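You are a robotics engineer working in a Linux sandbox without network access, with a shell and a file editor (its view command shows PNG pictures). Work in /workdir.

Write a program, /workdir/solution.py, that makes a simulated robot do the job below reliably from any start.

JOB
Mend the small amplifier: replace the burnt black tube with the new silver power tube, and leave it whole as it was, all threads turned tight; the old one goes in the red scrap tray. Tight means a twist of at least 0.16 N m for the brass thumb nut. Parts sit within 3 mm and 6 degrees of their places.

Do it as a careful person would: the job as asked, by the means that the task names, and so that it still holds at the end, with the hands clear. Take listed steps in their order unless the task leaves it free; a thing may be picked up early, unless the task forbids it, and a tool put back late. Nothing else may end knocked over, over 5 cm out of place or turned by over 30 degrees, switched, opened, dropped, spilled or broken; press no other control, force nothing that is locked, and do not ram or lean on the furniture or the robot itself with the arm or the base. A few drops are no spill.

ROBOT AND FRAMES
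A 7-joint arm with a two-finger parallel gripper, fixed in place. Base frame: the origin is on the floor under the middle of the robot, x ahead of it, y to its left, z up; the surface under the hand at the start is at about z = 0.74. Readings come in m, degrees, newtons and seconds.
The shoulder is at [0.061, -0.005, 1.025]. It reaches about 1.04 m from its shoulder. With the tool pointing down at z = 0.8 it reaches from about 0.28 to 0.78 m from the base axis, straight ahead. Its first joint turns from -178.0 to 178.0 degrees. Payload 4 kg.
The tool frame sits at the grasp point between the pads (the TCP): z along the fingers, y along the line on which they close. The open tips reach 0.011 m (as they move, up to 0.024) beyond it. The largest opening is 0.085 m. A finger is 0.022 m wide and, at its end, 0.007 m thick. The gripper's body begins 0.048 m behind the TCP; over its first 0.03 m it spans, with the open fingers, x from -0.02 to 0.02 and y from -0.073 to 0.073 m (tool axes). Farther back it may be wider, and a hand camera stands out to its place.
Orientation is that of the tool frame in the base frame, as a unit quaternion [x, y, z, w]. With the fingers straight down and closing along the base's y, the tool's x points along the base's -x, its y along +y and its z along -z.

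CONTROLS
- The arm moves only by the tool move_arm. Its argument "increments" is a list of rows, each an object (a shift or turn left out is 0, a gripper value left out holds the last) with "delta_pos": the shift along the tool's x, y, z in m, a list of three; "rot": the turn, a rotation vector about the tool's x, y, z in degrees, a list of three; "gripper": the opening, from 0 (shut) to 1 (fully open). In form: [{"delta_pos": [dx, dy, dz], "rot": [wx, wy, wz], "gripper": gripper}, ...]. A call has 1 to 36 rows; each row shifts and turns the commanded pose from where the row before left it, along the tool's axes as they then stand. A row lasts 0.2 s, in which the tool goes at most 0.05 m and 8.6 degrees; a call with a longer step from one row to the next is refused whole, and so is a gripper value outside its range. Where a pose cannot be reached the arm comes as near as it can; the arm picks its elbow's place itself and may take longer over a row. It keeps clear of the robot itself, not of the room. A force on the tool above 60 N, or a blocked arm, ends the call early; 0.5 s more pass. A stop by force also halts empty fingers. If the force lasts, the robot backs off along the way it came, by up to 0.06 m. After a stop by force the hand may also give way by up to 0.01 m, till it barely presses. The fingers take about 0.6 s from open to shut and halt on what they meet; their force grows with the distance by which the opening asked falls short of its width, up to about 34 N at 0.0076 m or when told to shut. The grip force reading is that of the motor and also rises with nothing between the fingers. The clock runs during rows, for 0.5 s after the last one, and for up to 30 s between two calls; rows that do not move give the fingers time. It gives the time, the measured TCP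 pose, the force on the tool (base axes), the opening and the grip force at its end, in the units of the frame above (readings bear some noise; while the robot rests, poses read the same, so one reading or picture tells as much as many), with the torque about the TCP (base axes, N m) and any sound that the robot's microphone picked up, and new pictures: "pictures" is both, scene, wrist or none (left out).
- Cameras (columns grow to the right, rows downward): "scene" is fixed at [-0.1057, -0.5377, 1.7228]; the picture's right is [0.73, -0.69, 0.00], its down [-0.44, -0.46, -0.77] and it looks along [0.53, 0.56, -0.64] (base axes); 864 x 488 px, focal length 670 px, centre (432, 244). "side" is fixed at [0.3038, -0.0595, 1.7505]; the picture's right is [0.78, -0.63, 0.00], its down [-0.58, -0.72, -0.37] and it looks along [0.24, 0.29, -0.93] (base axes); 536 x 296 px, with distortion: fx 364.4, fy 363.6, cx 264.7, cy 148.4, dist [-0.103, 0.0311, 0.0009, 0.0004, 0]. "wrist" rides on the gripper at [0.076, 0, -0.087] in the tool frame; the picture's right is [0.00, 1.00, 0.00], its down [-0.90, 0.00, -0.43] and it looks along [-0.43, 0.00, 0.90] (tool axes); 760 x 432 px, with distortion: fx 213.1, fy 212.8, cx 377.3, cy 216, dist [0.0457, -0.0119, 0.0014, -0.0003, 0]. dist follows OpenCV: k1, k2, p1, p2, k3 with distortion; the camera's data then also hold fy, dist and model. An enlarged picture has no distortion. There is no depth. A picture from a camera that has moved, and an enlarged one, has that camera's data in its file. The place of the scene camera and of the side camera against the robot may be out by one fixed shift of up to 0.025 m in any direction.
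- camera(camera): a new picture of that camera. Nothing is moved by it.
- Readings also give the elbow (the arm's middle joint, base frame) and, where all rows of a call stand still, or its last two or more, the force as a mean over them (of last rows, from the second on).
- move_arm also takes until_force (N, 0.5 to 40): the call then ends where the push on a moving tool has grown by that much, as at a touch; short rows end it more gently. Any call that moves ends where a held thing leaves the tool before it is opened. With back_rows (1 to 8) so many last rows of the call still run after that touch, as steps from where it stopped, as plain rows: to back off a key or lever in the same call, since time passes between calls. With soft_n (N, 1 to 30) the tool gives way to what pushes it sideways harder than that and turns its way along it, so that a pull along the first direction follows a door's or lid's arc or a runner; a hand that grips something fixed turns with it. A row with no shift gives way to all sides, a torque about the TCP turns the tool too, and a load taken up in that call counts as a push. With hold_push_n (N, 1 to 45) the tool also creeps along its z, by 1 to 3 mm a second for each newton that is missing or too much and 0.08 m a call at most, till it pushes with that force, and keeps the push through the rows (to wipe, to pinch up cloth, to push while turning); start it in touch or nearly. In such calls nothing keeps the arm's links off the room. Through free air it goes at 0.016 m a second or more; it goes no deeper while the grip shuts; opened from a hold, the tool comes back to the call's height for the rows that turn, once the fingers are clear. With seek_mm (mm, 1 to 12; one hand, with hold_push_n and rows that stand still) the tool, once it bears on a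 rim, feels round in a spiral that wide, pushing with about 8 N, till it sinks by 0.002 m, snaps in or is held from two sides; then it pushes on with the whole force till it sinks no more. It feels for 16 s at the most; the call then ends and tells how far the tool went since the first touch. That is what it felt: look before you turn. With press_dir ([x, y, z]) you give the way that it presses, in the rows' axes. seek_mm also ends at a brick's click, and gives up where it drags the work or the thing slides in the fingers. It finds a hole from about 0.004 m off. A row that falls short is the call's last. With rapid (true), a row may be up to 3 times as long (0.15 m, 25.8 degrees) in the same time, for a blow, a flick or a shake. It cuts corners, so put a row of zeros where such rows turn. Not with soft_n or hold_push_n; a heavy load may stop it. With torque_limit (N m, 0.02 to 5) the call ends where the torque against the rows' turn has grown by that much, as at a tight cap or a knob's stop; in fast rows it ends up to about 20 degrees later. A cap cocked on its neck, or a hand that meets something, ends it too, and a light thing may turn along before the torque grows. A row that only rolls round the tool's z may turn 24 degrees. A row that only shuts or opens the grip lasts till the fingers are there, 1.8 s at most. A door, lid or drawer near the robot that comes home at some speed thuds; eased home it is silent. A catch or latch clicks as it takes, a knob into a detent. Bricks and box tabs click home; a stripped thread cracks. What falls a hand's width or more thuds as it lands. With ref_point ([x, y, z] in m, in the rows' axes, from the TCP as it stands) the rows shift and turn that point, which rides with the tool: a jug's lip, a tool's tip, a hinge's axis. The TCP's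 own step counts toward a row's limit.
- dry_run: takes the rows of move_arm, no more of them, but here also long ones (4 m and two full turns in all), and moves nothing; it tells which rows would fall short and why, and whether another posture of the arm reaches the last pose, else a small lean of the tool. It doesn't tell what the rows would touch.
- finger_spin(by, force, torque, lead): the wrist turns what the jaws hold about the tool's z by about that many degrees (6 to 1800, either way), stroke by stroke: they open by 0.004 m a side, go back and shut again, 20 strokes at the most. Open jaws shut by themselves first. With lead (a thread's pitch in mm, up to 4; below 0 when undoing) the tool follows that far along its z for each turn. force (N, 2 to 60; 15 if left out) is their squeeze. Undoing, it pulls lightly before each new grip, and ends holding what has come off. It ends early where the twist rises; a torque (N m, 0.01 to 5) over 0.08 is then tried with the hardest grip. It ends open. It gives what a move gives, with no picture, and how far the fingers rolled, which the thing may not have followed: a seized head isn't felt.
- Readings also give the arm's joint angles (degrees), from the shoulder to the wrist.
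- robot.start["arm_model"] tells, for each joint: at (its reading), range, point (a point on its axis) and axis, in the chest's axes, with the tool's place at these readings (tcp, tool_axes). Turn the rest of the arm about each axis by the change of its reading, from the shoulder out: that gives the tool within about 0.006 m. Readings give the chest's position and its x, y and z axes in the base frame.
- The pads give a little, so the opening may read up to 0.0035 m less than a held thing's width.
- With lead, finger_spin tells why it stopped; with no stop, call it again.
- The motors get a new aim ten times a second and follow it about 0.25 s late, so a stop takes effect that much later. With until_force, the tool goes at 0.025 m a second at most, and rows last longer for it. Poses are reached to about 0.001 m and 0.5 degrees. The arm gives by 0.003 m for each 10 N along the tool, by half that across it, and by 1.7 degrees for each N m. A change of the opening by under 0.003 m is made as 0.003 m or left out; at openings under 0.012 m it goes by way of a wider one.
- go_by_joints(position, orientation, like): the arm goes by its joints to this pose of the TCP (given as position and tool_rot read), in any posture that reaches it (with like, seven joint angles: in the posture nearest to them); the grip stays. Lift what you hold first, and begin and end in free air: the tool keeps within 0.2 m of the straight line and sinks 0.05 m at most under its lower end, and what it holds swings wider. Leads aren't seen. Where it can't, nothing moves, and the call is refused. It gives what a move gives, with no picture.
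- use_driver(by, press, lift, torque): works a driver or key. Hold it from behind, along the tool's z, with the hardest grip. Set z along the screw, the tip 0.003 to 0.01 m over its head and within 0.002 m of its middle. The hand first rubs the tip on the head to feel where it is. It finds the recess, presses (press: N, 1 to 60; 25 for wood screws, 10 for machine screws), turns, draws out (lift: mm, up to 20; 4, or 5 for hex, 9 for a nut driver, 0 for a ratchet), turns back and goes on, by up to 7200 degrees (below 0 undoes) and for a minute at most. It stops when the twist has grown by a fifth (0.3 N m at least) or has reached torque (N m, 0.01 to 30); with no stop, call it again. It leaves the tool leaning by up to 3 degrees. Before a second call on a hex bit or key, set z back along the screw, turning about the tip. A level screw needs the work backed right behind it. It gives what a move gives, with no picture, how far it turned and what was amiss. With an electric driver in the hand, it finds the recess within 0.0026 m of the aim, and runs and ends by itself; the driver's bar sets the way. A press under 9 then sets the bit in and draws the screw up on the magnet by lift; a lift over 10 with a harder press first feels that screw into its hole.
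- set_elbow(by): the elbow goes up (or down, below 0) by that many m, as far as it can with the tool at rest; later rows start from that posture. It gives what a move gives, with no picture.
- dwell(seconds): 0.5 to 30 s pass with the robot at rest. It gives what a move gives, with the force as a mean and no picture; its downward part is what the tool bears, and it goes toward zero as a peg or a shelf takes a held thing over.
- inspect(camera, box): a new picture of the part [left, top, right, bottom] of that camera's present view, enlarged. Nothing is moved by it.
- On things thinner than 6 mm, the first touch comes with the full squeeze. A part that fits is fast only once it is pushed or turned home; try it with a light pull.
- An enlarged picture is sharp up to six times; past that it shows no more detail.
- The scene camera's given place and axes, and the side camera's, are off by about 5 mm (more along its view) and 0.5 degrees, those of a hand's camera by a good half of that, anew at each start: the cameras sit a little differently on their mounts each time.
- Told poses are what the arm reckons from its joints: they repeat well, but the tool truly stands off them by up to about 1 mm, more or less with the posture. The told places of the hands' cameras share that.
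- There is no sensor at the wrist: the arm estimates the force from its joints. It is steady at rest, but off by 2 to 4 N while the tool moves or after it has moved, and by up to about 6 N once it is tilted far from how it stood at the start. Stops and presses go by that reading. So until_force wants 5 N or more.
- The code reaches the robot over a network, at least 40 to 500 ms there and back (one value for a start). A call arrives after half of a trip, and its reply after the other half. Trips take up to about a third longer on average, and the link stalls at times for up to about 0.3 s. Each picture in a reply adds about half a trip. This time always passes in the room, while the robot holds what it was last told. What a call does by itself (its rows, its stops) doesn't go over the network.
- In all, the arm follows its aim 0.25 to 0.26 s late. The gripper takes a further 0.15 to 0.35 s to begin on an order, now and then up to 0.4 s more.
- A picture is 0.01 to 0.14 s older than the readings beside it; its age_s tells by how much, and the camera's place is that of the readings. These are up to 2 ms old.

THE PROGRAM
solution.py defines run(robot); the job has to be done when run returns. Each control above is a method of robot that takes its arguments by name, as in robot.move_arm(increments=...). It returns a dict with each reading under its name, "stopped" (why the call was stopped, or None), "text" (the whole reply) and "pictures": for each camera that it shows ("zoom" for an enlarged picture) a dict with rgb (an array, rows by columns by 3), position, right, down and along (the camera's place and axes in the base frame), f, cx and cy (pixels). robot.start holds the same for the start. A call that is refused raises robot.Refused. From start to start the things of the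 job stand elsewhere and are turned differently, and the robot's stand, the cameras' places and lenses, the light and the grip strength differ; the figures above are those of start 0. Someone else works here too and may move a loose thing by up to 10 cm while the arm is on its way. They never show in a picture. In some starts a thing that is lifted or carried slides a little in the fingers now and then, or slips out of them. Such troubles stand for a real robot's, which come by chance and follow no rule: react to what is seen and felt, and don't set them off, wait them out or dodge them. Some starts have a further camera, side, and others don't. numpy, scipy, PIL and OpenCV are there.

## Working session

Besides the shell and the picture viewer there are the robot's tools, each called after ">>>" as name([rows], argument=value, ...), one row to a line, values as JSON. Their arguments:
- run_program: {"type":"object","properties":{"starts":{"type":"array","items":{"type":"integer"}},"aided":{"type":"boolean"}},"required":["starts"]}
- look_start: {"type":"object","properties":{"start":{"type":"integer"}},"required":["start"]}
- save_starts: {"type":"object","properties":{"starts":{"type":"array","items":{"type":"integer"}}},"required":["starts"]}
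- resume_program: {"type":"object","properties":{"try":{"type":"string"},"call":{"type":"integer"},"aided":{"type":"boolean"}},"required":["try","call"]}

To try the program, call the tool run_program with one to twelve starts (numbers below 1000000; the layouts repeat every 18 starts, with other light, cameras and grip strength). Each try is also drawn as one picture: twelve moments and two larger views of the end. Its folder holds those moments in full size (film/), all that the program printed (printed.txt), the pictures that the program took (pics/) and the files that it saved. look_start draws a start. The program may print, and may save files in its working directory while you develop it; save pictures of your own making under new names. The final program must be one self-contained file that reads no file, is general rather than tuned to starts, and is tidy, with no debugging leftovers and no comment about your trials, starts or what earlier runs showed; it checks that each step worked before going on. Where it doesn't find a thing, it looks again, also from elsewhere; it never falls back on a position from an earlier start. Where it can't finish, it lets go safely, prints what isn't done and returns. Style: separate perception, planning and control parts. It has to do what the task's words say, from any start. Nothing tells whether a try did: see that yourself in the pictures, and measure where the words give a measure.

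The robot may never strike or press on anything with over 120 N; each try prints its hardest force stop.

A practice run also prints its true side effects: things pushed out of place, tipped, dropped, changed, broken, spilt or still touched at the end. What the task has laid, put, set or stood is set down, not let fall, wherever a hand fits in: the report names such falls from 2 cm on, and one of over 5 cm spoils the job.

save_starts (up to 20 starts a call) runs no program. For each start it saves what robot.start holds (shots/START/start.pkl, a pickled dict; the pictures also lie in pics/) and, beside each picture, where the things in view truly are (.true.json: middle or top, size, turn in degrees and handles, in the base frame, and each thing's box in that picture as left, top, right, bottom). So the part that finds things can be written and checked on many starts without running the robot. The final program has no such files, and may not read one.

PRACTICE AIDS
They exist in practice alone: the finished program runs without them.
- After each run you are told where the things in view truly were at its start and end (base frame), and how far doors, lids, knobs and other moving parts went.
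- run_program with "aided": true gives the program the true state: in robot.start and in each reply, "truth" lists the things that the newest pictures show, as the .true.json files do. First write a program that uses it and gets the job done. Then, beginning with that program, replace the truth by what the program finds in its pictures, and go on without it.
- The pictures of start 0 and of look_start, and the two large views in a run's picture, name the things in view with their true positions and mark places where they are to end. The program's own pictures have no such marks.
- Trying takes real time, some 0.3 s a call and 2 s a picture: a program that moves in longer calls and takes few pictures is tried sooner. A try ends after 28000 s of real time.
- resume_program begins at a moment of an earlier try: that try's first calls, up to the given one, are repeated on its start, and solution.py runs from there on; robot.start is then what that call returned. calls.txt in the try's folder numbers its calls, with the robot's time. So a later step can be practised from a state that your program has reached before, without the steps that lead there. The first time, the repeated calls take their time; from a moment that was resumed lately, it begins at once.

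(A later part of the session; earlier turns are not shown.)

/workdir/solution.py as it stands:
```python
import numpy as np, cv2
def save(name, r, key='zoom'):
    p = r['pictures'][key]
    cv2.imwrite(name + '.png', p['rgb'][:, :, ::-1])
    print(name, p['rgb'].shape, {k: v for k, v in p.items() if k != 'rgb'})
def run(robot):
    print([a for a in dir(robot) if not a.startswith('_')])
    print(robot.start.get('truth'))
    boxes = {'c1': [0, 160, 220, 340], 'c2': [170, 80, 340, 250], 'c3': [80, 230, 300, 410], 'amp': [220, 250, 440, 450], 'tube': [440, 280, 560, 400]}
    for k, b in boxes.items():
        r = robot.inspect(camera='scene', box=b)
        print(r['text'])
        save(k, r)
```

>>> run_program(starts=[3], aided=true)

```text
start 3: the program ran to its end; ended at 1 s after 5 calls; force stops 0; side effects: none; picture: runs/002_start3/film.png
truly, at the start (base frame, m): tube cage middle [0.465, 0.359, 0.843], turned -45.0 degrees; silver power tube middle [0.435, 0.152, 0.761], turned -36.0 degrees; brass thumb nut middle [0.424, 0.4, 0.895], turned -45.0 degrees; brass thumb nut middle [0.506, 0.318, 0.895], turned -45.0 degrees; scrap top [0.656, 0.253, 0.751], turned -45.0 degrees
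truly, at the end (base frame, m): tube cage middle [0.465, 0.359, 0.843], turned -45.0 degrees; silver power tube middle [0.435, 0.152, 0.761], turned -36.0 degrees; brass thumb nut middle [0.424, 0.4, 0.895], turned -45.0 degrees; brass thumb nut middle [0.506, 0.318, 0.895], turned -45.0 degrees; scrap top [0.656, 0.253, 0.751], turned -45.0 degrees
['Refused', 'start']
[{'name': 'tube cage', 'centre': [0.465, 0.359, 0.843], 'size': [0.148, 0.048, 0.092], 'yaw': -45.0, 'tilt': 0, 'foot_top_z': [0.797, 0.889]}, {'name': 'silver power tube', 'centre': [0.435, 0.152, 0.761], 'size': [0.032, 0.032, 0.083], 'yaw': -36.0, 'tilt': 90, 'foot_top_z': [0.741, 0.781]}, {'name': 'brass thumb nut', 'centre': [0.424, 0.4, 0.895], 'size': [0.024, 0.024, 0.012], 'yaw': -45.0, 'tilt': 0, 'foot_top_z': [0.889, 0.901]}, {'name': 'brass thumb nut', 'centre': [0.506, 0.318, 0.895], 'size': [0.024, 0.024, 0.012], 'yaw': -45.0, 'tilt': 0, 'foot_top_z': [0.889, 0.901]}, {'name': 'scrap', 'top': [0.656, 0.253, 0.751], 'size': [0.104, 0.069], 'yaw': -45.0}]
2.71 times; it has an f, cx and cy of its own
c1 (488, 864, 3) {'position': array([-0.0724,  0.3487,  1.5589]), 'right': array([-0.1807, -0.9835,  0.    ]), 'down': array([-0.7086,  0.1302, -0.6935]), 'along': array([ 0.682 , -0.1253, -0.7205]), 'f': 1817.5, 'cx': 1171.2, 'cy': 227.7, 'age_s': 0.082}
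2.87 times; it has an f, cx and cy of its own
c2 (488, 864, 3) {'position': array([-0.0724,  0.3487,  1.5589]), 'right': array([-0.1807, -0.9835,  0.    ]), 'down': array([-0.7086,  0.1302, -0.6935]), 'along': array([ 0.682 , -0.1253, -0.7205]), 'f': 1924.4, 'cx': 940.1, 'cy': 470.8, 'age_s': 0.084}
2.71 times; it has an f, cx and cy of its own
c3 (488, 864, 3) {'position': array([-0.0724,  0.3487,  1.5589]), 'right': array([-0.1807, -0.9835,  0.    ]), 'down': array([-0.7086,  0.1302, -0.6935]), 'along': array([ 0.682 , -0.1253, -0.7205]), 'f': 1817.5, 'cx': 1088.1, 'cy': 38.0, 'age_s': 0.093}
2.44 times; it has an f, cx and cy of its own
amp (488, 864, 3) {'position': array([-0.0724,  0.3487,  1.5589]), 'right': array([-0.1807, -0.9835,  0.    ]), 'down': array([-0.7086,  0.1302, -0.6935]), 'along': array([ 0.682 , -0.1253, -0.7205]), 'f': 1635.7, 'cx': 680.9, 'cy': -14.6, 'age_s': 0.068}
4.07 times; it has an f, cx and cy of its own
tube (488, 864, 3) {'position': array([-0.0724,  0.3487,  1.5589]), 'right': array([-0.1807, -0.9835,  0.    ]), 'down': array([-0.7086,  0.1302, -0.6935]), 'along': array([ 0.682 , -0.1253, -0.7205]), 'f': 2726.2, 'cx': 155.5, 'cy': -146.4, 'age_s': 0.067}
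```

```bash
cd /workdir; ls -R runs | head -50; cat runs/002_start3/calls.txt; ls
```

```text
runs:
002_start3

runs/002_start3:
amp.png
c1.png
c2.png
c3.png
calls.txt
film
film.png
pics
printed.txt
solution.py
tube.png

runs/002_start3/film:
00_0s.png
01_0s.png
02_0s.png
03_0s.png
04_0s.png
05_0s.png
06_1s.png
07_1s.png
08_1s.png
09_1s.png
10_1s.png
11_1s.png

runs/002_start3/pics:
000_scene.json
000_scene.png
000_side.json
000_side.png
000_wrist.json
000_wrist.png
001_zoom.json
001_zoom.png
002_zoom.json
002_zoom.png
003_zoom.json
003_zoom.png
004_zoom.json
004_zoom.png
005_zoom.json
005_zoom.png
1 0.2 s inspect
2 0.5 s inspect
3 0.7 s inspect
4 0.9 s inspect
5 1.1 s inspect
pics
runs
shots
solution.py
start0
tmp
```

```bash
cd /workdir; cat > mont.py <<'EOF'
import sys, cv2, numpy as np
def mont(out, files, cols=2, w=864):
    ims=[]
    for f in files:
        im=cv2.imread(f)
        h=int(round(im.shape[0]*w/im.shape[1]))
        im=cv2.resize(im,(w,h),interpolation=cv2.INTER_AREA if w<im.shape[1] else cv2.INTER_CUBIC)
        cv2.putText(im,'/'.join(f.split('/')[-3:])[-45:],(4,14),cv2.FONT_HERSHEY_SIMPLEX,0.45,(0,255,255),1)
        ims.append(im)
    H=max(i.shape[0] for i in ims)
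    ims=[np.pad(i,((0,H-i.shape[0]),(0,0),(0,0))) for i in ims]
    while len(ims)%cols: ims.append(np.zeros_like(ims[0]))
    cv2.imwrite(out,np.vstack([np.hstack(ims[j:j+cols]) for j in range(0,len(ims),cols)]))
if __name__=='__main__':
    mont(sys.argv[1],sys.argv[4:],int(sys.argv[2]),int(sys.argv[3]))
EOF
cd runs/002_start3; python3 ../../mont.py ../../tmp/m.jpg 2 864 c1.png c2.png c3.png amp.png tube.png
```

```text
(no output)
```

View /workdir/tmp/m.jpg

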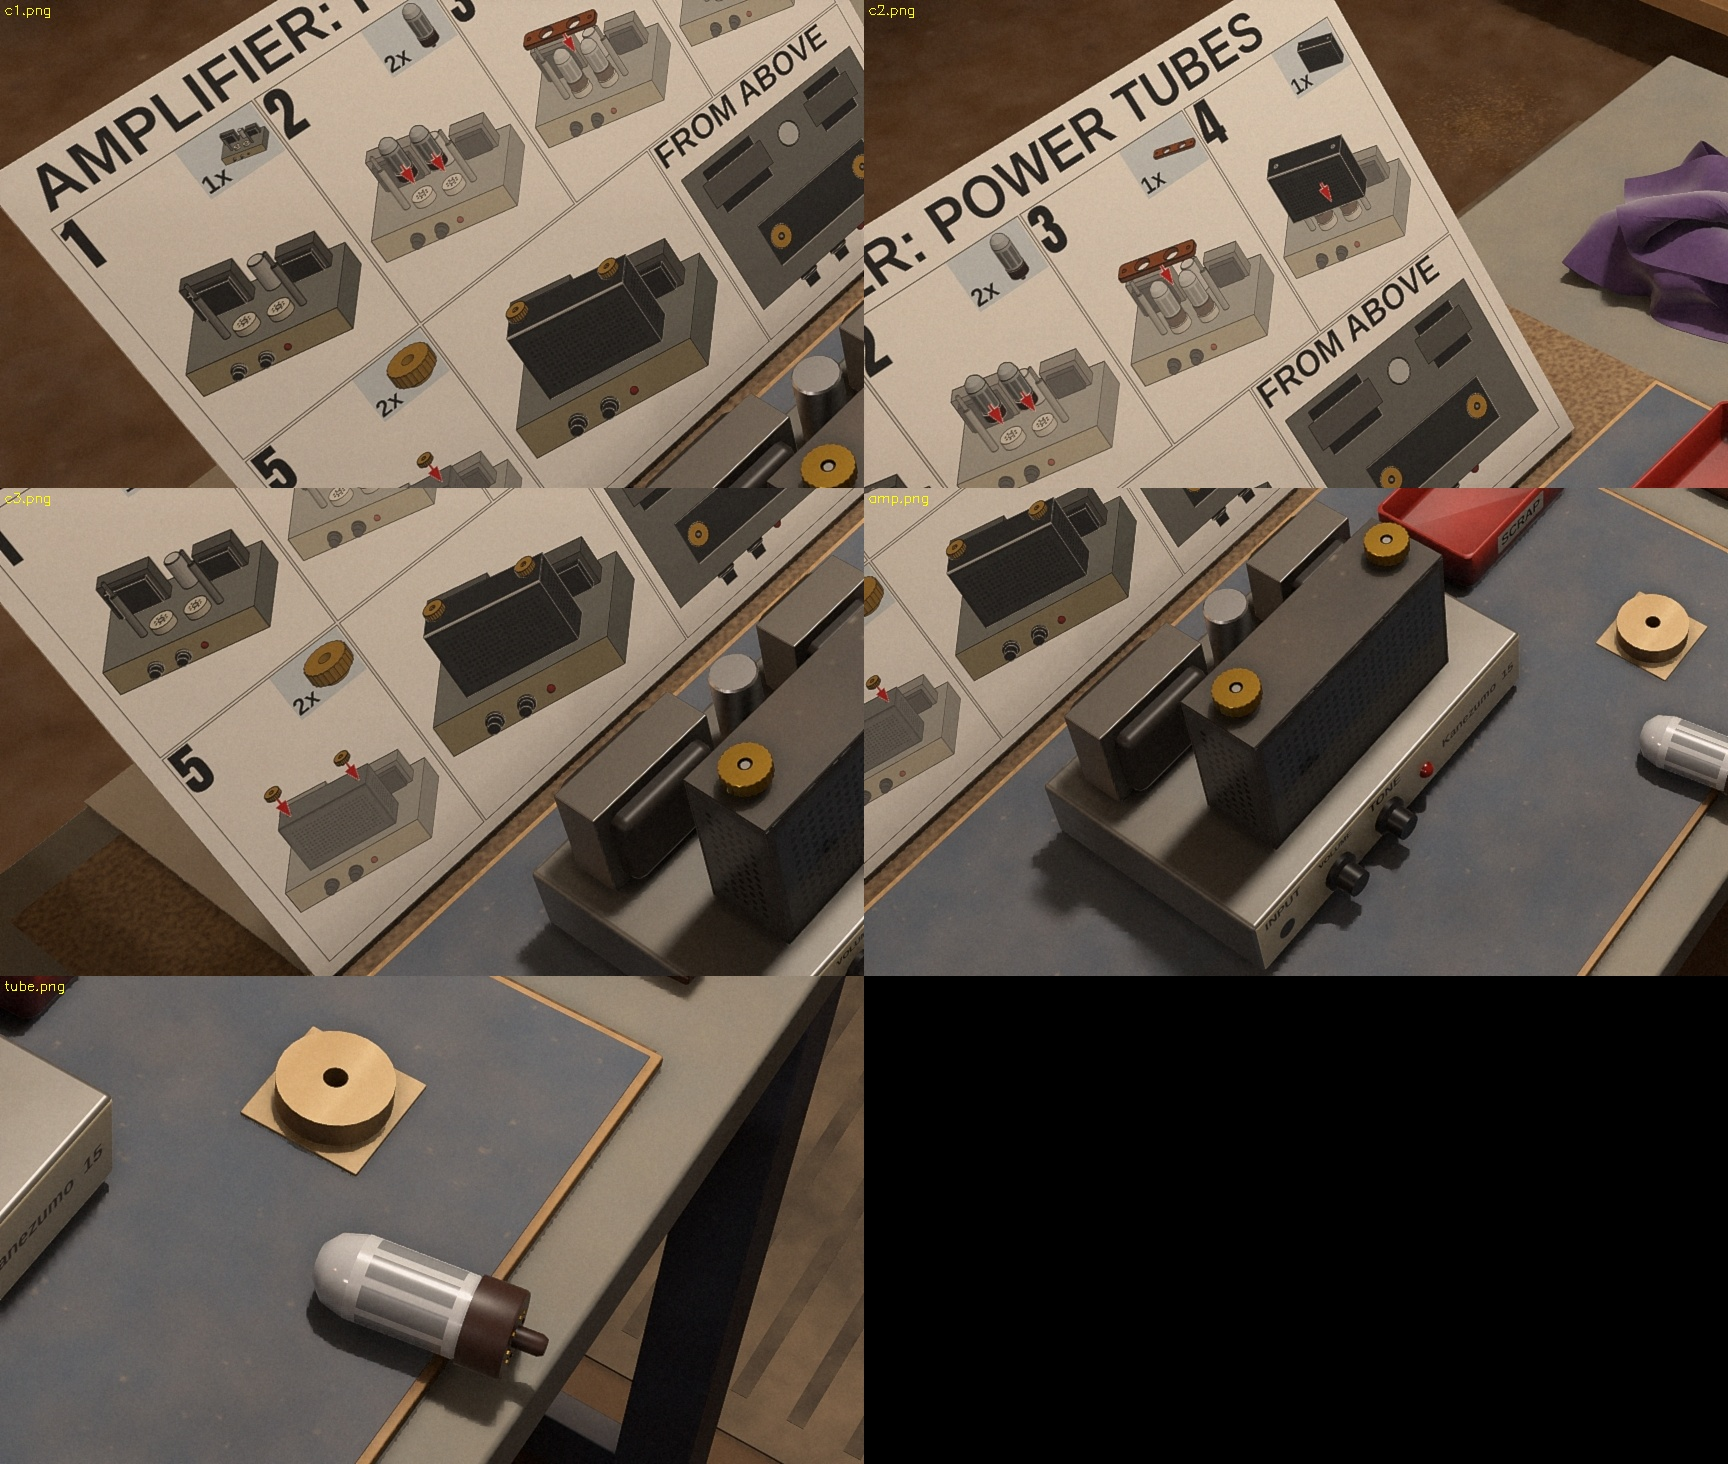

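```bash
cd /workdir; mkdir -p exp; cat > exp/lib.py <<'EOF'
import numpy as np, cv2, json, pickle
from scipy.spatial.transform import Rotation as Rot

def down(yaw):
    """tool pointing down; yaw = heading (deg) in which the hand camera looks (tool -x)"""
    c, s = np.cos(np.radians(yaw)), np.sin(np.radians(yaw))
    return np.array([[-c, -s, 0], [-s, c, 0], [0, 0, -1.0]])

class Arm:
    def __init__(s, robot):
        s.r = robot; s.last = robot.start; s.n = 0
        s.grip = None
        s.sync()
    def sync(s):
        s.p = np.array(s.last['position']); s.R = Rot.from_quat(s.last['tool_rot']).as_matrix()
    def take(s, r, tag=''):
        s.last = r; s.n += 1
        s.sync()
        extra = [l for l in r['text'].split('\n') if not l.startswith(('clock','position','tool_rot','force:','wrist_torque','gripper_width','grasp_force','joint angles','elbow','chest'))]
        print(f"[{s.n}] {tag} t={r['clock']} p={r['position']} q={r['tool_rot']} F={r['force']} T={r['wrist_torque']} w={r['gripper_width']} gf={r['grasp_force']} j={r['joint angles']} stop={r['stopped']}", extra)
        return r
    def rows(s, p, R, step=0.04, turn=8.0, grip=None):
        rv = Rot.from_matrix(s.R.T @ R).as_rotvec()
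        n = max(1, int(np.ceil(max(np.linalg.norm(p - s.p) / step, np.degrees(np.linalg.norm(rv)) / turn))))
        out = []
        for i in range(n):
            Ri = s.R @ Rot.from_rotvec(rv * i / n).as_matrix()
            row = {'delta_pos': (Ri.T @ (p - s.p) / n).tolist(), 'rot': np.degrees(rv / n).tolist()}
            if grip is not None: row['gripper'] = float(np.clip(grip / 0.085, 0, 1))
            out.append(row)
        return out
    def go(s, p=None, R=None, step=0.04, turn=8.0, grip=None, tag='go', **kw):
        p = s.p if p is None else np.array(p, float); R = s.R if R is None else R
        rows = s.rows(p, R, step, turn, grip)
        for i in range(0, len(rows), 36):
            r = s.take(s.r.move_arm(increments=rows[i:i + 36], **kw), tag)
            if r['stopped']: break
        print('      err mm', np.round((s.p - p) * 1000, 2), 'deg', np.round(np.degrees(Rot.from_matrix(s.R @ R.T).as_rotvec()), 2))
        return r
    def jaw(s, w):
        return s.take(s.r.move_arm(increments=[{'gripper': float(np.clip(w / 0.085, 0, 1))}]), 'jaw')
    def pic(s, cam='wrist'):
        r = s.r.camera(camera=cam); s.n += 1
        s.cam = r['pictures'][cam]
        if 'truth' in r: s.truth = r['truth']
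        print(f'[{s.n}] pic', cam)
        return s.cam
    def zoom(s, box, cam='wrist'):
        r = s.r.inspect(camera=cam, box=[int(round(b)) for b in box]); s.n += 1
        if 'truth' in r: s.truth = r['truth']
        print(f'[{s.n}] zoom', cam, box)
        return r['pictures']['zoom']
    def zoom_at(s, P, mag=4, cam='wrist'):
        if cam == 'wrist':
            c = s.r.start['pictures'].get('wrist', None) or dict(f=213.1, cx=377.3, cy=216)
            pos = s.p + s.R @ np.array([0.076, 0, -0.087])
            A = s.R @ np.array([[0, 1, 0], [-.902, 0, -.4315], [-.4315, 0, .902]]).T
            W, H = 760, 432
        else:
            c = s.r.start['pictures'].get(cam) or s.pic(cam)
            pos = c['position']; A = np.array([c['right'], c['down'], c['along']]).T
            H, W = c['rgb'].shape[:2]
        q = A.T @ (np.array(P) - pos)
        u, v = c['cx'] + c['f'] * q[0] / q[2], c['cy'] + c['f'] * q[1] / q[2]
        w, h = W / mag / 2, H / mag / 2
        u = np.clip(u, w, W - w); v = np.clip(v, h, H - h)
        return s.zoom([u - w, v - h, u + w, v + h], cam)

def find(truth, name):
    return [t for t in truth if t['name'] == name]
EOF
cat > exp/e1.py <<'EOF'
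def run(robot):
    a = Arm(robot); T = robot.start['truth']
    cage = find(T, 'tube cage')[0]; C = np.array(cage['centre']); yaw = cage['yaw'] + 90
    R = down(yaw)
    tube = np.array(find(T, 'silver power tube')[0]['centre'])
    a.go([tube[0], tube[1], 1.0], R)
    a.go([tube[0], tube[1], 0.85], R)
    a.pic(); a.zoom_at(tube, 3)
    a.go([tube[0]+0.03, tube[1]+0.02, 0.85], down(yaw+160))
    a.pic(); a.zoom_at(tube, 3)
    a.go([tube[0], tube[1], 1.0], R)
    N = [np.array(t['centre']) for t in find(T, 'brass thumb nut')]
    a.go([C[0], C[1], 1.0], R)
    a.pic(); a.zoom_at(C+[0,0,0.05], 2)
    n = N[0]
    a.go([n[0], n[1], 0.95], R, grip=0.04)
    a.pic(); a.zoom_at(n, 4)
    a.go([n[0], n[1], 0.915], R, step=0.01)
    a.pic()
    for i in range(4):
        r = a.take(robot.finger_spin(by=-1800, force=30, lead=-1.0), 'spin')
        a.pic(); a.zoom_at(n, 4)
        print(a.truth)
        if r['gripper_width'] < 0.026: break
    a.go(a.p + [0,0,0.03], R, step=0.01)
    a.pic(); a.zoom_at(n+[0,0,0.01], 3)
    a.zoom_at(n, 6, 'scene')
EOF
cat exp/lib.py exp/e1.py > solution.py
```

```text
(no output)
```

>>> run_program(starts=[0], aided=true)

```text
start 0: the program ran to its end; ended at 231 s after 29 calls; force stops 0; side effects: am nut0 is still touched; picture: runs/003_start0/film.png
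truly, at the start (base frame, m): tube cage middle [0.583, 0.225, 0.843], turned -90.0 degrees; silver power tube middle [0.455, -0.023, 0.763], turned 160.0 degrees; brass thumb nut middle [0.583, 0.283, 0.895], turned -90.0 degrees; brass thumb nut middle [0.583, 0.167, 0.895], turned -90.0 degrees; scrap top [0.443, 0.16, 0.751], turned 135.0 degrees; red scrap tray middle [0.443, 0.16, 0.762], turned 135.0 degrees; amplifier chassis middle [0.605, 0.225, 0.823], turned -90.0 degrees; blue job board middle [0.573, 0.215, 0.75], turned -90.0 degrees
truly, at the end (base frame, m): tube cage middle [0.583, 0.225, 0.843], turned -90.0 degrees; silver power tube middle [0.457, -0.018, 0.763], turned 75.0 degrees; brass thumb nut middle [0.583, 0.282, 0.937], turned -90.0 degrees; brass thumb nut middle [0.583, 0.167, 0.895], turned -90.0 degrees; scrap top [0.443, 0.16, 0.751], turned 135.0 degrees; amplifier chassis middle [0.605, 0.225, 0.823], turned -90.0 degrees; blue job board middle [0.573, 0.215, 0.75], turned -90.0 degrees; red scrap tray middle [0.443, 0.16, 0.762], turned 135.0 degrees; amplifier leaflet middle [0.853, 0.215, 0.873], turned -90.0 degrees; fretboard oil bottle middle [0.558, 0.525, 0.78], turned -90.0 degrees; string cleaner bottle middle [0.628, 0.525, 0.782], turned -90.0 degrees; guitar polish bottle middle [0.703, 0.525, 0.79], turned -90.0 degrees; fret wax bottle middle [0.483, 0.525, 0.766], turned -90.0 degrees
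53428905), np.float64(299.1569220946195)]
[{'name': 'tube cage', 'centre': [0.583, 0.225, 0.843], 'size': [0.148, 0.048, 0.092], 'yaw': -90.0, 'tilt': 0, 'foot_top_z': [0.797, 0.889]}, {'name': 'silver power tube', 'centre': [0.457, -0.018, 0.763], 'size': [0.032, 0.032, 0.083], 'yaw': 75.0, 'tilt': 92, 'foot_top_z': [0.741, 0.784]}, {'name': 'brass thumb nut', 'centre': [0.583, 0.282, 0.906], 'size': [0.024, 0.024, 0.012], 'yaw': -62.0, 'tilt': 0, 'foot_top_z': [0.9, 0.912]}, {'name': 'brass thumb nut', 'centre': [0.583, 0.167, 0.895], 'size': [0.024, 0.024, 0.012], 'yaw': -90.0, 'tilt': 0, 'foot_top_z': [0.889, 0.901]}, {'name': 'scrap', 'top': [0.443, 0.16, 0.751], 'size': [0.104, 0.069], 'yaw': 135.0}, {'name': 'amplifier chassis', 'centre': [0.605, 0.225, 0.823], 'size': [0.23, 0.165, 0.153], 'yaw': -90.0, 'tilt': 0, 'foot_top_z': [0.747, 0.9]}, {'name': 'blue job board', 'centre': [0.573, 0.215, 0.75], 'size': [0.54, 0.34, 0.021], 'yaw': -90.0, 'tilt': 0, 'foot_top_z': [0.74, 0.761]}, {'name': 'red scrap tray', 'centre': [0.443, 0.16, 0.762], 'size': [0.11, 0.075, 0.03], 'yaw': 135.0, 'tilt': 0, 'foot_top_z': [0.747, 0.777]}, {'name': 'fretboard oil bottle', 'centre': [0.558, 0.525, 0.78], 'size': [0.028, 0.028, 0.08], 'yaw': -90.0, 'tilt': 0, 'foot_top_z': [0.74, 0.82]}, {'name': 'string cleaner bottle', 'centre': [0.628, 0.525, 0.782], 'size': [0.022, 0.022, 0.085], 'yaw': -90.0, 'tilt': 0, 'foot_top_z': [0.74, 0.825]}, {'name': 'amplifier leaflet', 'centre': [0.853, 0.215, 0.873], 'size': [0.42, 0.193, 0.265], 'yaw': -90.0, 'tilt': 0, 'foot_top_z': [0.74, 1.005]}, {'name': 'guitar polish bottle', 'centre': [0.703, 0.525, 0.79], 'size': [0.038, 0.038, 0.1], 'yaw': -90.0, 'tilt': 0, 'foot_top_z': [0.74, 0.84]}, {'name': 'fret wax bottle', 'centre': [0.483, 0.525,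 0.766], 'size': [0.046, 0.046, 0.052], 'yaw': -90.0, 'tilt': 0, 'foot_top_z': [0.74, 0.792]}]
[26] go t=230.7 p=[0.5828, 0.2822, 0.9556] q=[-0.004, 1.0, 0.001, 0.0] F=[-0.3, -2.0, -0.8] T=[0.38, -0.02, -0.11] w=0.0241 gf=34.5 j=[12.2, 48.2, -38.5, 58.4, 27.9, 81.5, 135.9] stop=None ["joints allow a turn about the tool's z of: [350.0, -50.0]"]
      err mm [ 0.  -0.2  0.7] deg [0.11 0.   0.46]
[27] pic wrist
[28] zoom wrist [np.float64(251.57962907374923), np.float64(156.7083467596362), np.float64(504.9129624070826), np.float64(300.70834675963624)]
[29] zoom scene [np.float64(329.03695366622367), np.float64(182.88880145191234), np.float64(473.03695366622367), np.float64(264.22213478524566)]
```

```bash
cd /workdir; grep -v "^\[{'name" runs/003_start0/printed.txt | cut -c1-420; cat runs/003_start0/calls.txt | tr '\n' ';'; ls runs/003_start0/pics | grep png; python3 mont.py tmp/m.jpg 2 760 $(ls runs/003_start0/pics/*.png | tail -n +4 | head -8)
```

```text
[1] go t=2.2 p=[0.4552, -0.0228, 0.9998] q=[0.0, 1.0, 0.001, -0.001] F=[2.2, -0.6, 1.4] T=[0.18, 0.27, -0.06] w=0.0853 gf=0.1 j=[-23.6, 16.7, -26.1, 97.5, 7.8, 67.6, 175.5] stop=None ["joints allow a turn about the tool's z of: [360.0, 0.0]"]
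      err mm [ 0.2  0.2 -0.2] deg [0.11 0.11 0.  ]
[2] go t=3.7 p=[0.4557, -0.0232, 0.8499] q=[0.001, 1.0, 0.001, -0.001] F=[1.1, -0.6, 1.1] T=[0.32, 0.19, 0.14] w=0.0853 gf=0.0 j=[-24.3, 30.8, -29.1, 111.5, 21.3, 43.1, 162.8] stop=None ["joints allow a turn about the tool's z of: [360.0, -60.0]"]
      err mm [ 0.7 -0.2 -0.1] deg [ 0.11  0.11 -0.11]
[3] pic wrist
[4] zoom wrist [np.float64(250.66142642008919), np.float64(136.1686803450451), np.float64(503.99475975342256), np.float64(280.1686803450451)]
[5] go t=7.3 p=[0.4665, -0.0134, 0.8499] q=[-0.55, 0.835, -0.003, 0.001] F=[0.6, -1.4, 2.2] T=[0.37, 0.05, 0.1] w=0.0853 gf=0.0 j=[-38.8, 92.7, -117.8, 109.4, 83.3, 117.3, 175.3] stop=None ['out of reach, approached as far as the arm can: row 10 (row 10: joint 6, 7 at its end (1 is at the shoulder); short by 0.002 m and 7.0 degrees)', "joints allow a turn about the tool's z of: [360.0, 0.0]"]
      err mm [-18.5 -10.4  -0.1] deg [ 6.000e-02 -4.000e-01 -9.326e+01]
[6] pic wrist
[7] zoom wrist [np.float64(259.0984192201946), np.float64(122.68158505771862), np.float64(512.431752553528), np.float64(266.6815850577186)]
[8] go t=10.2 p=[0.4545, -0.0222, 1.0008] q=[0.0, 1.0, -0.002, -0.001] F=[0.7, -1.1, 0.3] T=[0.32, 0.07, -0.14] w=0.0853 gf=0.1 j=[-49.3, 57.7, -105.4, 96.7, 55.7, 99.5, 125.3] stop=None ["joints allow a turn about the tool's z of: [350.0, -60.0]"]
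      err mm [-0.5  0.8  0.8] deg [-0.23  0.11  0.  ]
[9] go t=12.9 p=[0.5831, 0.2233, 1.0018] q=[-0.001, 1.0, -0.001, 0.002] F=[0.0, -2.4, 0.3] T=[0.42, 0.03, -0.13] w=0.0853 gf=0.2 j=[-4.0, 60.6, -87.6, 59.4, 63.4, 102.6, 122.3] stop=None ["joints allow a turn about the tool's z of: [330.0, -50.0]"]
      err mm [ 0.1 -1.7  1.8] deg [-0.11 -0.23  0.11]
[10] pic wrist
[11] zoom wrist [np.float64(189.2542503410911), np.float64(91.278696406748), np.float64(569.2542503410912), np.float64(307.278696406748)]
[12] go t=15.6 p=[0.5836, 0.2847, 0.9494] q=[0.001, 1.0, 0.001, -0.002] F=[-0.6, -1.5, 0.8] T=[0.34, -0.21, 0.0] w=0.0403 gf=0.1 j=[3.2, 65.3, -84.5, 57.8, 65.9, 98.5, 118.3] stop=None ["joints allow a turn about the tool's z of: [320.0, -60.0]"]
      err mm [ 0.6  1.7 -0.6] deg [ 0.11  0.23 -0.11]
[13] pic wrist
[14] zoom wrist [np.float64(279.8921898094636), np.float64(171.57496097074224), np.float64(469.8921898094636), np.float64(279.57496097074227)]
[15] go t=17.5 p=[0.5823, 0.2826, 0.9148] q=[0.001, 1.0, 0.001, -0.002] F=[1.3, -1.6, 2.0] T=[0.46, 0.2, 0.07] w=0.0403 gf=0.0 j=[1.8, 67.4, -83.0, 62.0, 66.6, 94.7, 116.5] stop=None ["joints allow a turn about the tool's z of: [350.0, -60.0]"]
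      err mm [-0.7 -0.4 -0.2] deg [ 0.11  0.23 -0.11]
[16] pic wrist
[17] spin t=88.6 p=[0.5833, 0.2829, 0.9165] q=[-0.337, 0.941, 0.006, 0.001] F=[0.1, -1.2, 0.3] T=[0.4, -0.06, -0.05] w=0.0356 gf=0.2 j=[5.5, 55.8, -56.7, 62.4, 43.8, 81.4, 165.6] stop=None ['mean force: [0.05, -1.35, 0.27]', 'fingers rolled: -760.0', 'strokes: 5']
[18] pic wrist
[19] zoom wrist [np.float64(282.3640119967206), np.float64(197.04600159204796), np.float64(472.3640119967206), np.float64(305.04600159204796)]
[20] spin t=159.3 p=[0.5826, 0.2823, 0.9183] q=[-0.251, 0.968, 0.003, -0.004] F=[0.9, -1.3, 1.2] T=[0.29, 0.12, 0.01] w=0.0356 gf=0.0 j=[8.7, 52.6, -46.7, 61.6, 35.5, 79.3, 159.8] stop=None ['mean force: [0.75, -1.34, 1.13]', 'fingers rolled: -710.0', 'strokes: 5']
[21] pic wrist
[22] zoom wrist [np.float64(282.67807641811834), np.float64(196.88140892275402), np.float64(472.67807641811834), np.float64(304.881408922754)]
[23] spin t=228.9 p=[0.5828, 0.2824, 0.9249] q=[-0.249, 0.968, -0.005, -0.007] F=[0.7, -2.3, 0.2] T=[0.59, 0.15, -0.21] w=0.0241 gf=33.8 j=[10.4, 51.7, -43.8, 60.3, 33.6, 80.3, 160.8] stop=it has come off its thread and is still held ['fingers rolled: -720.0', 'strokes: 5', 'stopped: it has come off its thread and is still held']
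[24] pic wrist
[25] zoom wrist [np.float64(283.24436253428905), np.float64(191.1569220946195), np.float64(473.24436253428905), np.float64(299.1569220946195)]
[26] go t=230.7 p=[0.5828, 0.2822, 0.9556] q=[-0.004, 1.0, 0.001, 0.0] F=[-0.3, -2.0, -0.8] T=[0.38, -0.02, -0.11] w=0.0241 gf=34.5 j=[12.2, 48.2, -38.5, 58.4, 27.9, 81.5, 135.9] stop=None ["joints allow a turn about the tool's z of: [350.0, -50.0]"]
      err mm [ 0.  -0.2  0.7] deg [0.11 0.   0.46]
[27] pic wrist
[28] zoom wrist [np.float64(251.57962907374923), np.float64(156.7083467596362), np.float64(504.9129624070826), np.float64(300.70834675963624)]
[29] zoom scene [np.float64(329.03695366622367), np.float64(182.88880145191234), np.float64(473.03695366622367), np.float64(264.22213478524566)]
1 2.2 s move_arm;2 3.7 s move_arm;3 3.8 s camera;4 4.0 s inspect;5 7.3 s move_arm;6 7.4 s camera;7 7.6 s inspect;8 10.2 s move_arm;9 12.9 s move_arm;10 13.1 s camera;11 13.3 s inspect;12 15.6 s move_arm;13 15.8 s camera;14 16.0 s inspect;15 17.5 s move_arm;16 17.6 s camera;17 88.6 s finger_spin;18 88.8 s camera;19 89.0 s inspect;20 159.3 s finger_spin;21 159.5 s camera;22 159.7 s inspect;23 228.9 s finger_spin;24 229.0 s camera;25 229.2 s inspect;26 230.7 s move_arm;27 230.8 s camera;28 231.1 s inspect;29 231.3 s inspect;000_scene.png
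000_side.png
000_wrist.png
003_wrist.png
004_zoom.png
007_wrist.png
008_zoom.png
012_wrist.png
013_zoom.png
015_wrist.png
016_zoom.png
018_wrist.png
021_wrist.png
022_zoom.png
025_wrist.png
026_zoom.png
029_wrist.png
030_zoom.png
032_wrist.png
033_zoom.png
034_zoom.png
```

View /workdir/tmp/m.jpg

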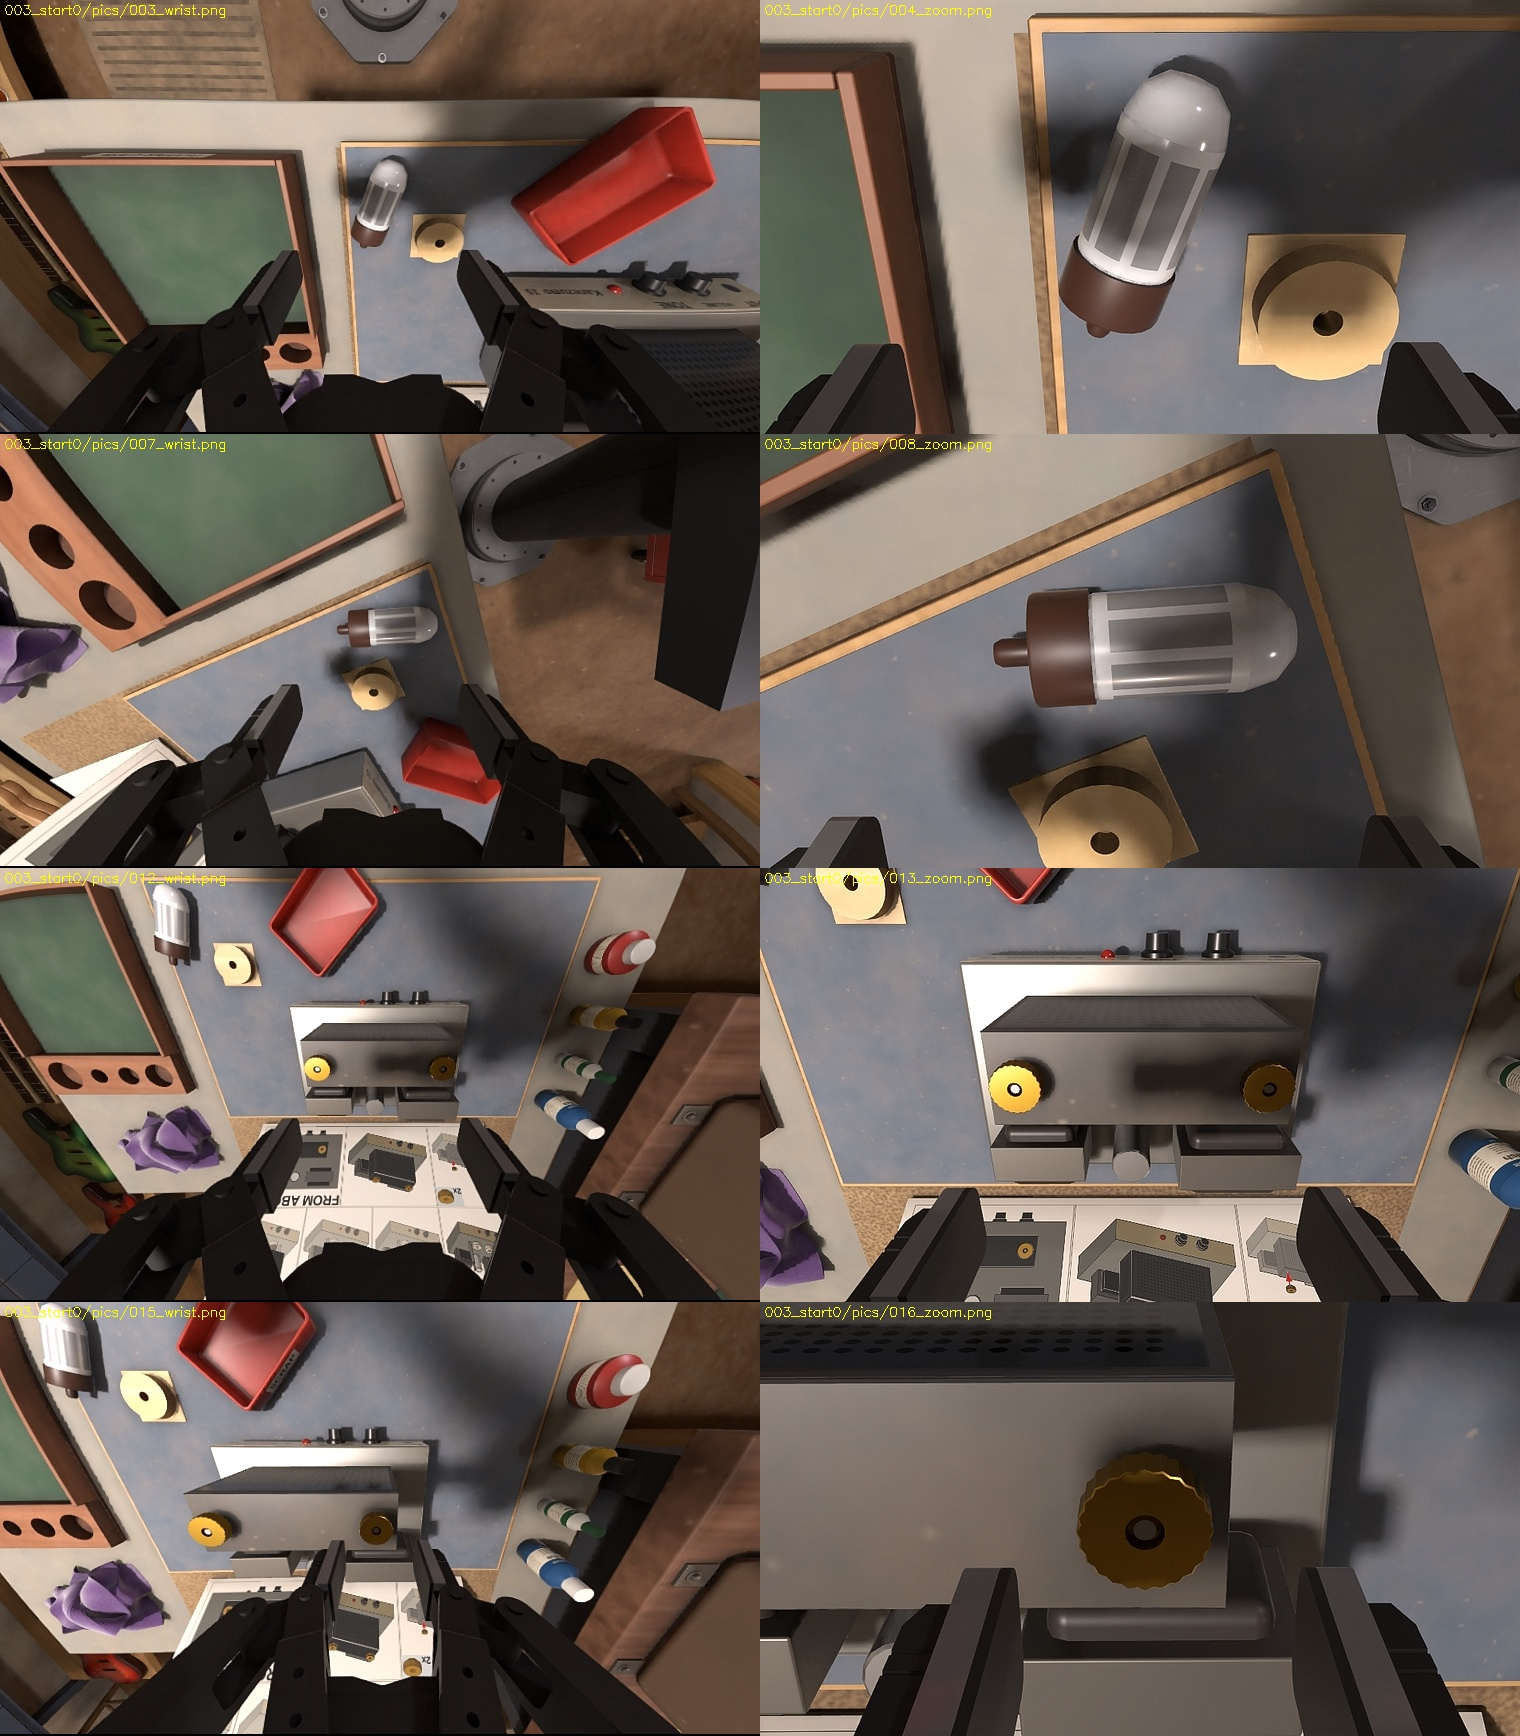

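```bash
cd /workdir; grep "^\[{'name" runs/003_start0/printed.txt | python3 -c "
import sys
for l in sys.stdin:
    T=eval(l); print([(t['name'],t['centre'],t['yaw'],t['tilt']) for t in T if 'nut' in t['name'] or 'power' in t['name']])
"; ls -la --time-style=full-iso runs/003_start0/ runs/003_start0/pics | head -20; python3 mont.py tmp/m.jpg 2 760 runs/003_start0/pics/0{22,26,30,32,33,34}*.png
```

```text
[('silver power tube', [0.457, -0.018, 0.763], 75.0, 92), ('brass thumb nut', [0.583, 0.283, 0.897], -50.0, 0), ('brass thumb nut', [0.583, 0.167, 0.895], -90.0, 0)]
[('silver power tube', [0.457, -0.018, 0.763], 75.0, 92), ('brass thumb nut', [0.583, 0.283, 0.899], -61.0, 0), ('brass thumb nut', [0.583, 0.167, 0.895], -90.0, 0)]
[('silver power tube', [0.457, -0.018, 0.763], 75.0, 92), ('brass thumb nut', [0.583, 0.282, 0.906], -62.0, 0), ('brass thumb nut', [0.583, 0.167, 0.895], -90.0, 0)]
runs/003_start0/:
total 1384
drwxr-xr-x 4 agent agent    4096 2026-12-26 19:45:53.889819238 +0000 .
drwxr-xr-x 4 agent agent    4096 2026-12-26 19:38:09.957823748 +0000 ..
-rw-r--r-- 1 agent agent     527 1970-01-01 00:00:00.000000000 +0000 calls.txt
drwxr-xr-x 2 agent agent    4096 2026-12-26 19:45:53.861819239 +0000 film
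-rw-r--r-- 1 agent agent 1373351 1970-01-01 00:00:00.000000000 +0000 film.png
drwxr-xr-x 2 agent agent    4096 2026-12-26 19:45:24.181819527 +0000 pics
-rw-r--r-- 1 agent agent   10411 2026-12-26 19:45:24.213819527 +0000 printed.txt
-rw-r--r-- 1 agent agent    4628 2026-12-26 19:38:09.974481170 +0000 solution.py

runs/003_start0/pics:
total 8736
drwxr-xr-x 2 agent agent   4096 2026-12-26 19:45:24.181819527 +0000 .
drwxr-xr-x 4 agent agent   4096 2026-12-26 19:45:53.889819238 +0000 ..
-rw-r--r-- 1 agent agent    200 1970-01-01 00:00:00.000000000 +0000 000_scene.json
-rw-r--r-- 1 agent agent 749188 1970-01-01 00:00:00.000000000 +0000 000_scene.png
-rw-r--r-- 1 agent agent    275 1970-01-01 00:00:00.000000000 +0000 000_side.json
-rw-r--r-- 1 agent agent 281441 1970-01-01 00:00:00.000000000 +0000 000_side.png
-rw-r--r-- 1 agent agent    275 1970-01-01 00:00:00.000000000 +0000 000_wrist.json
```

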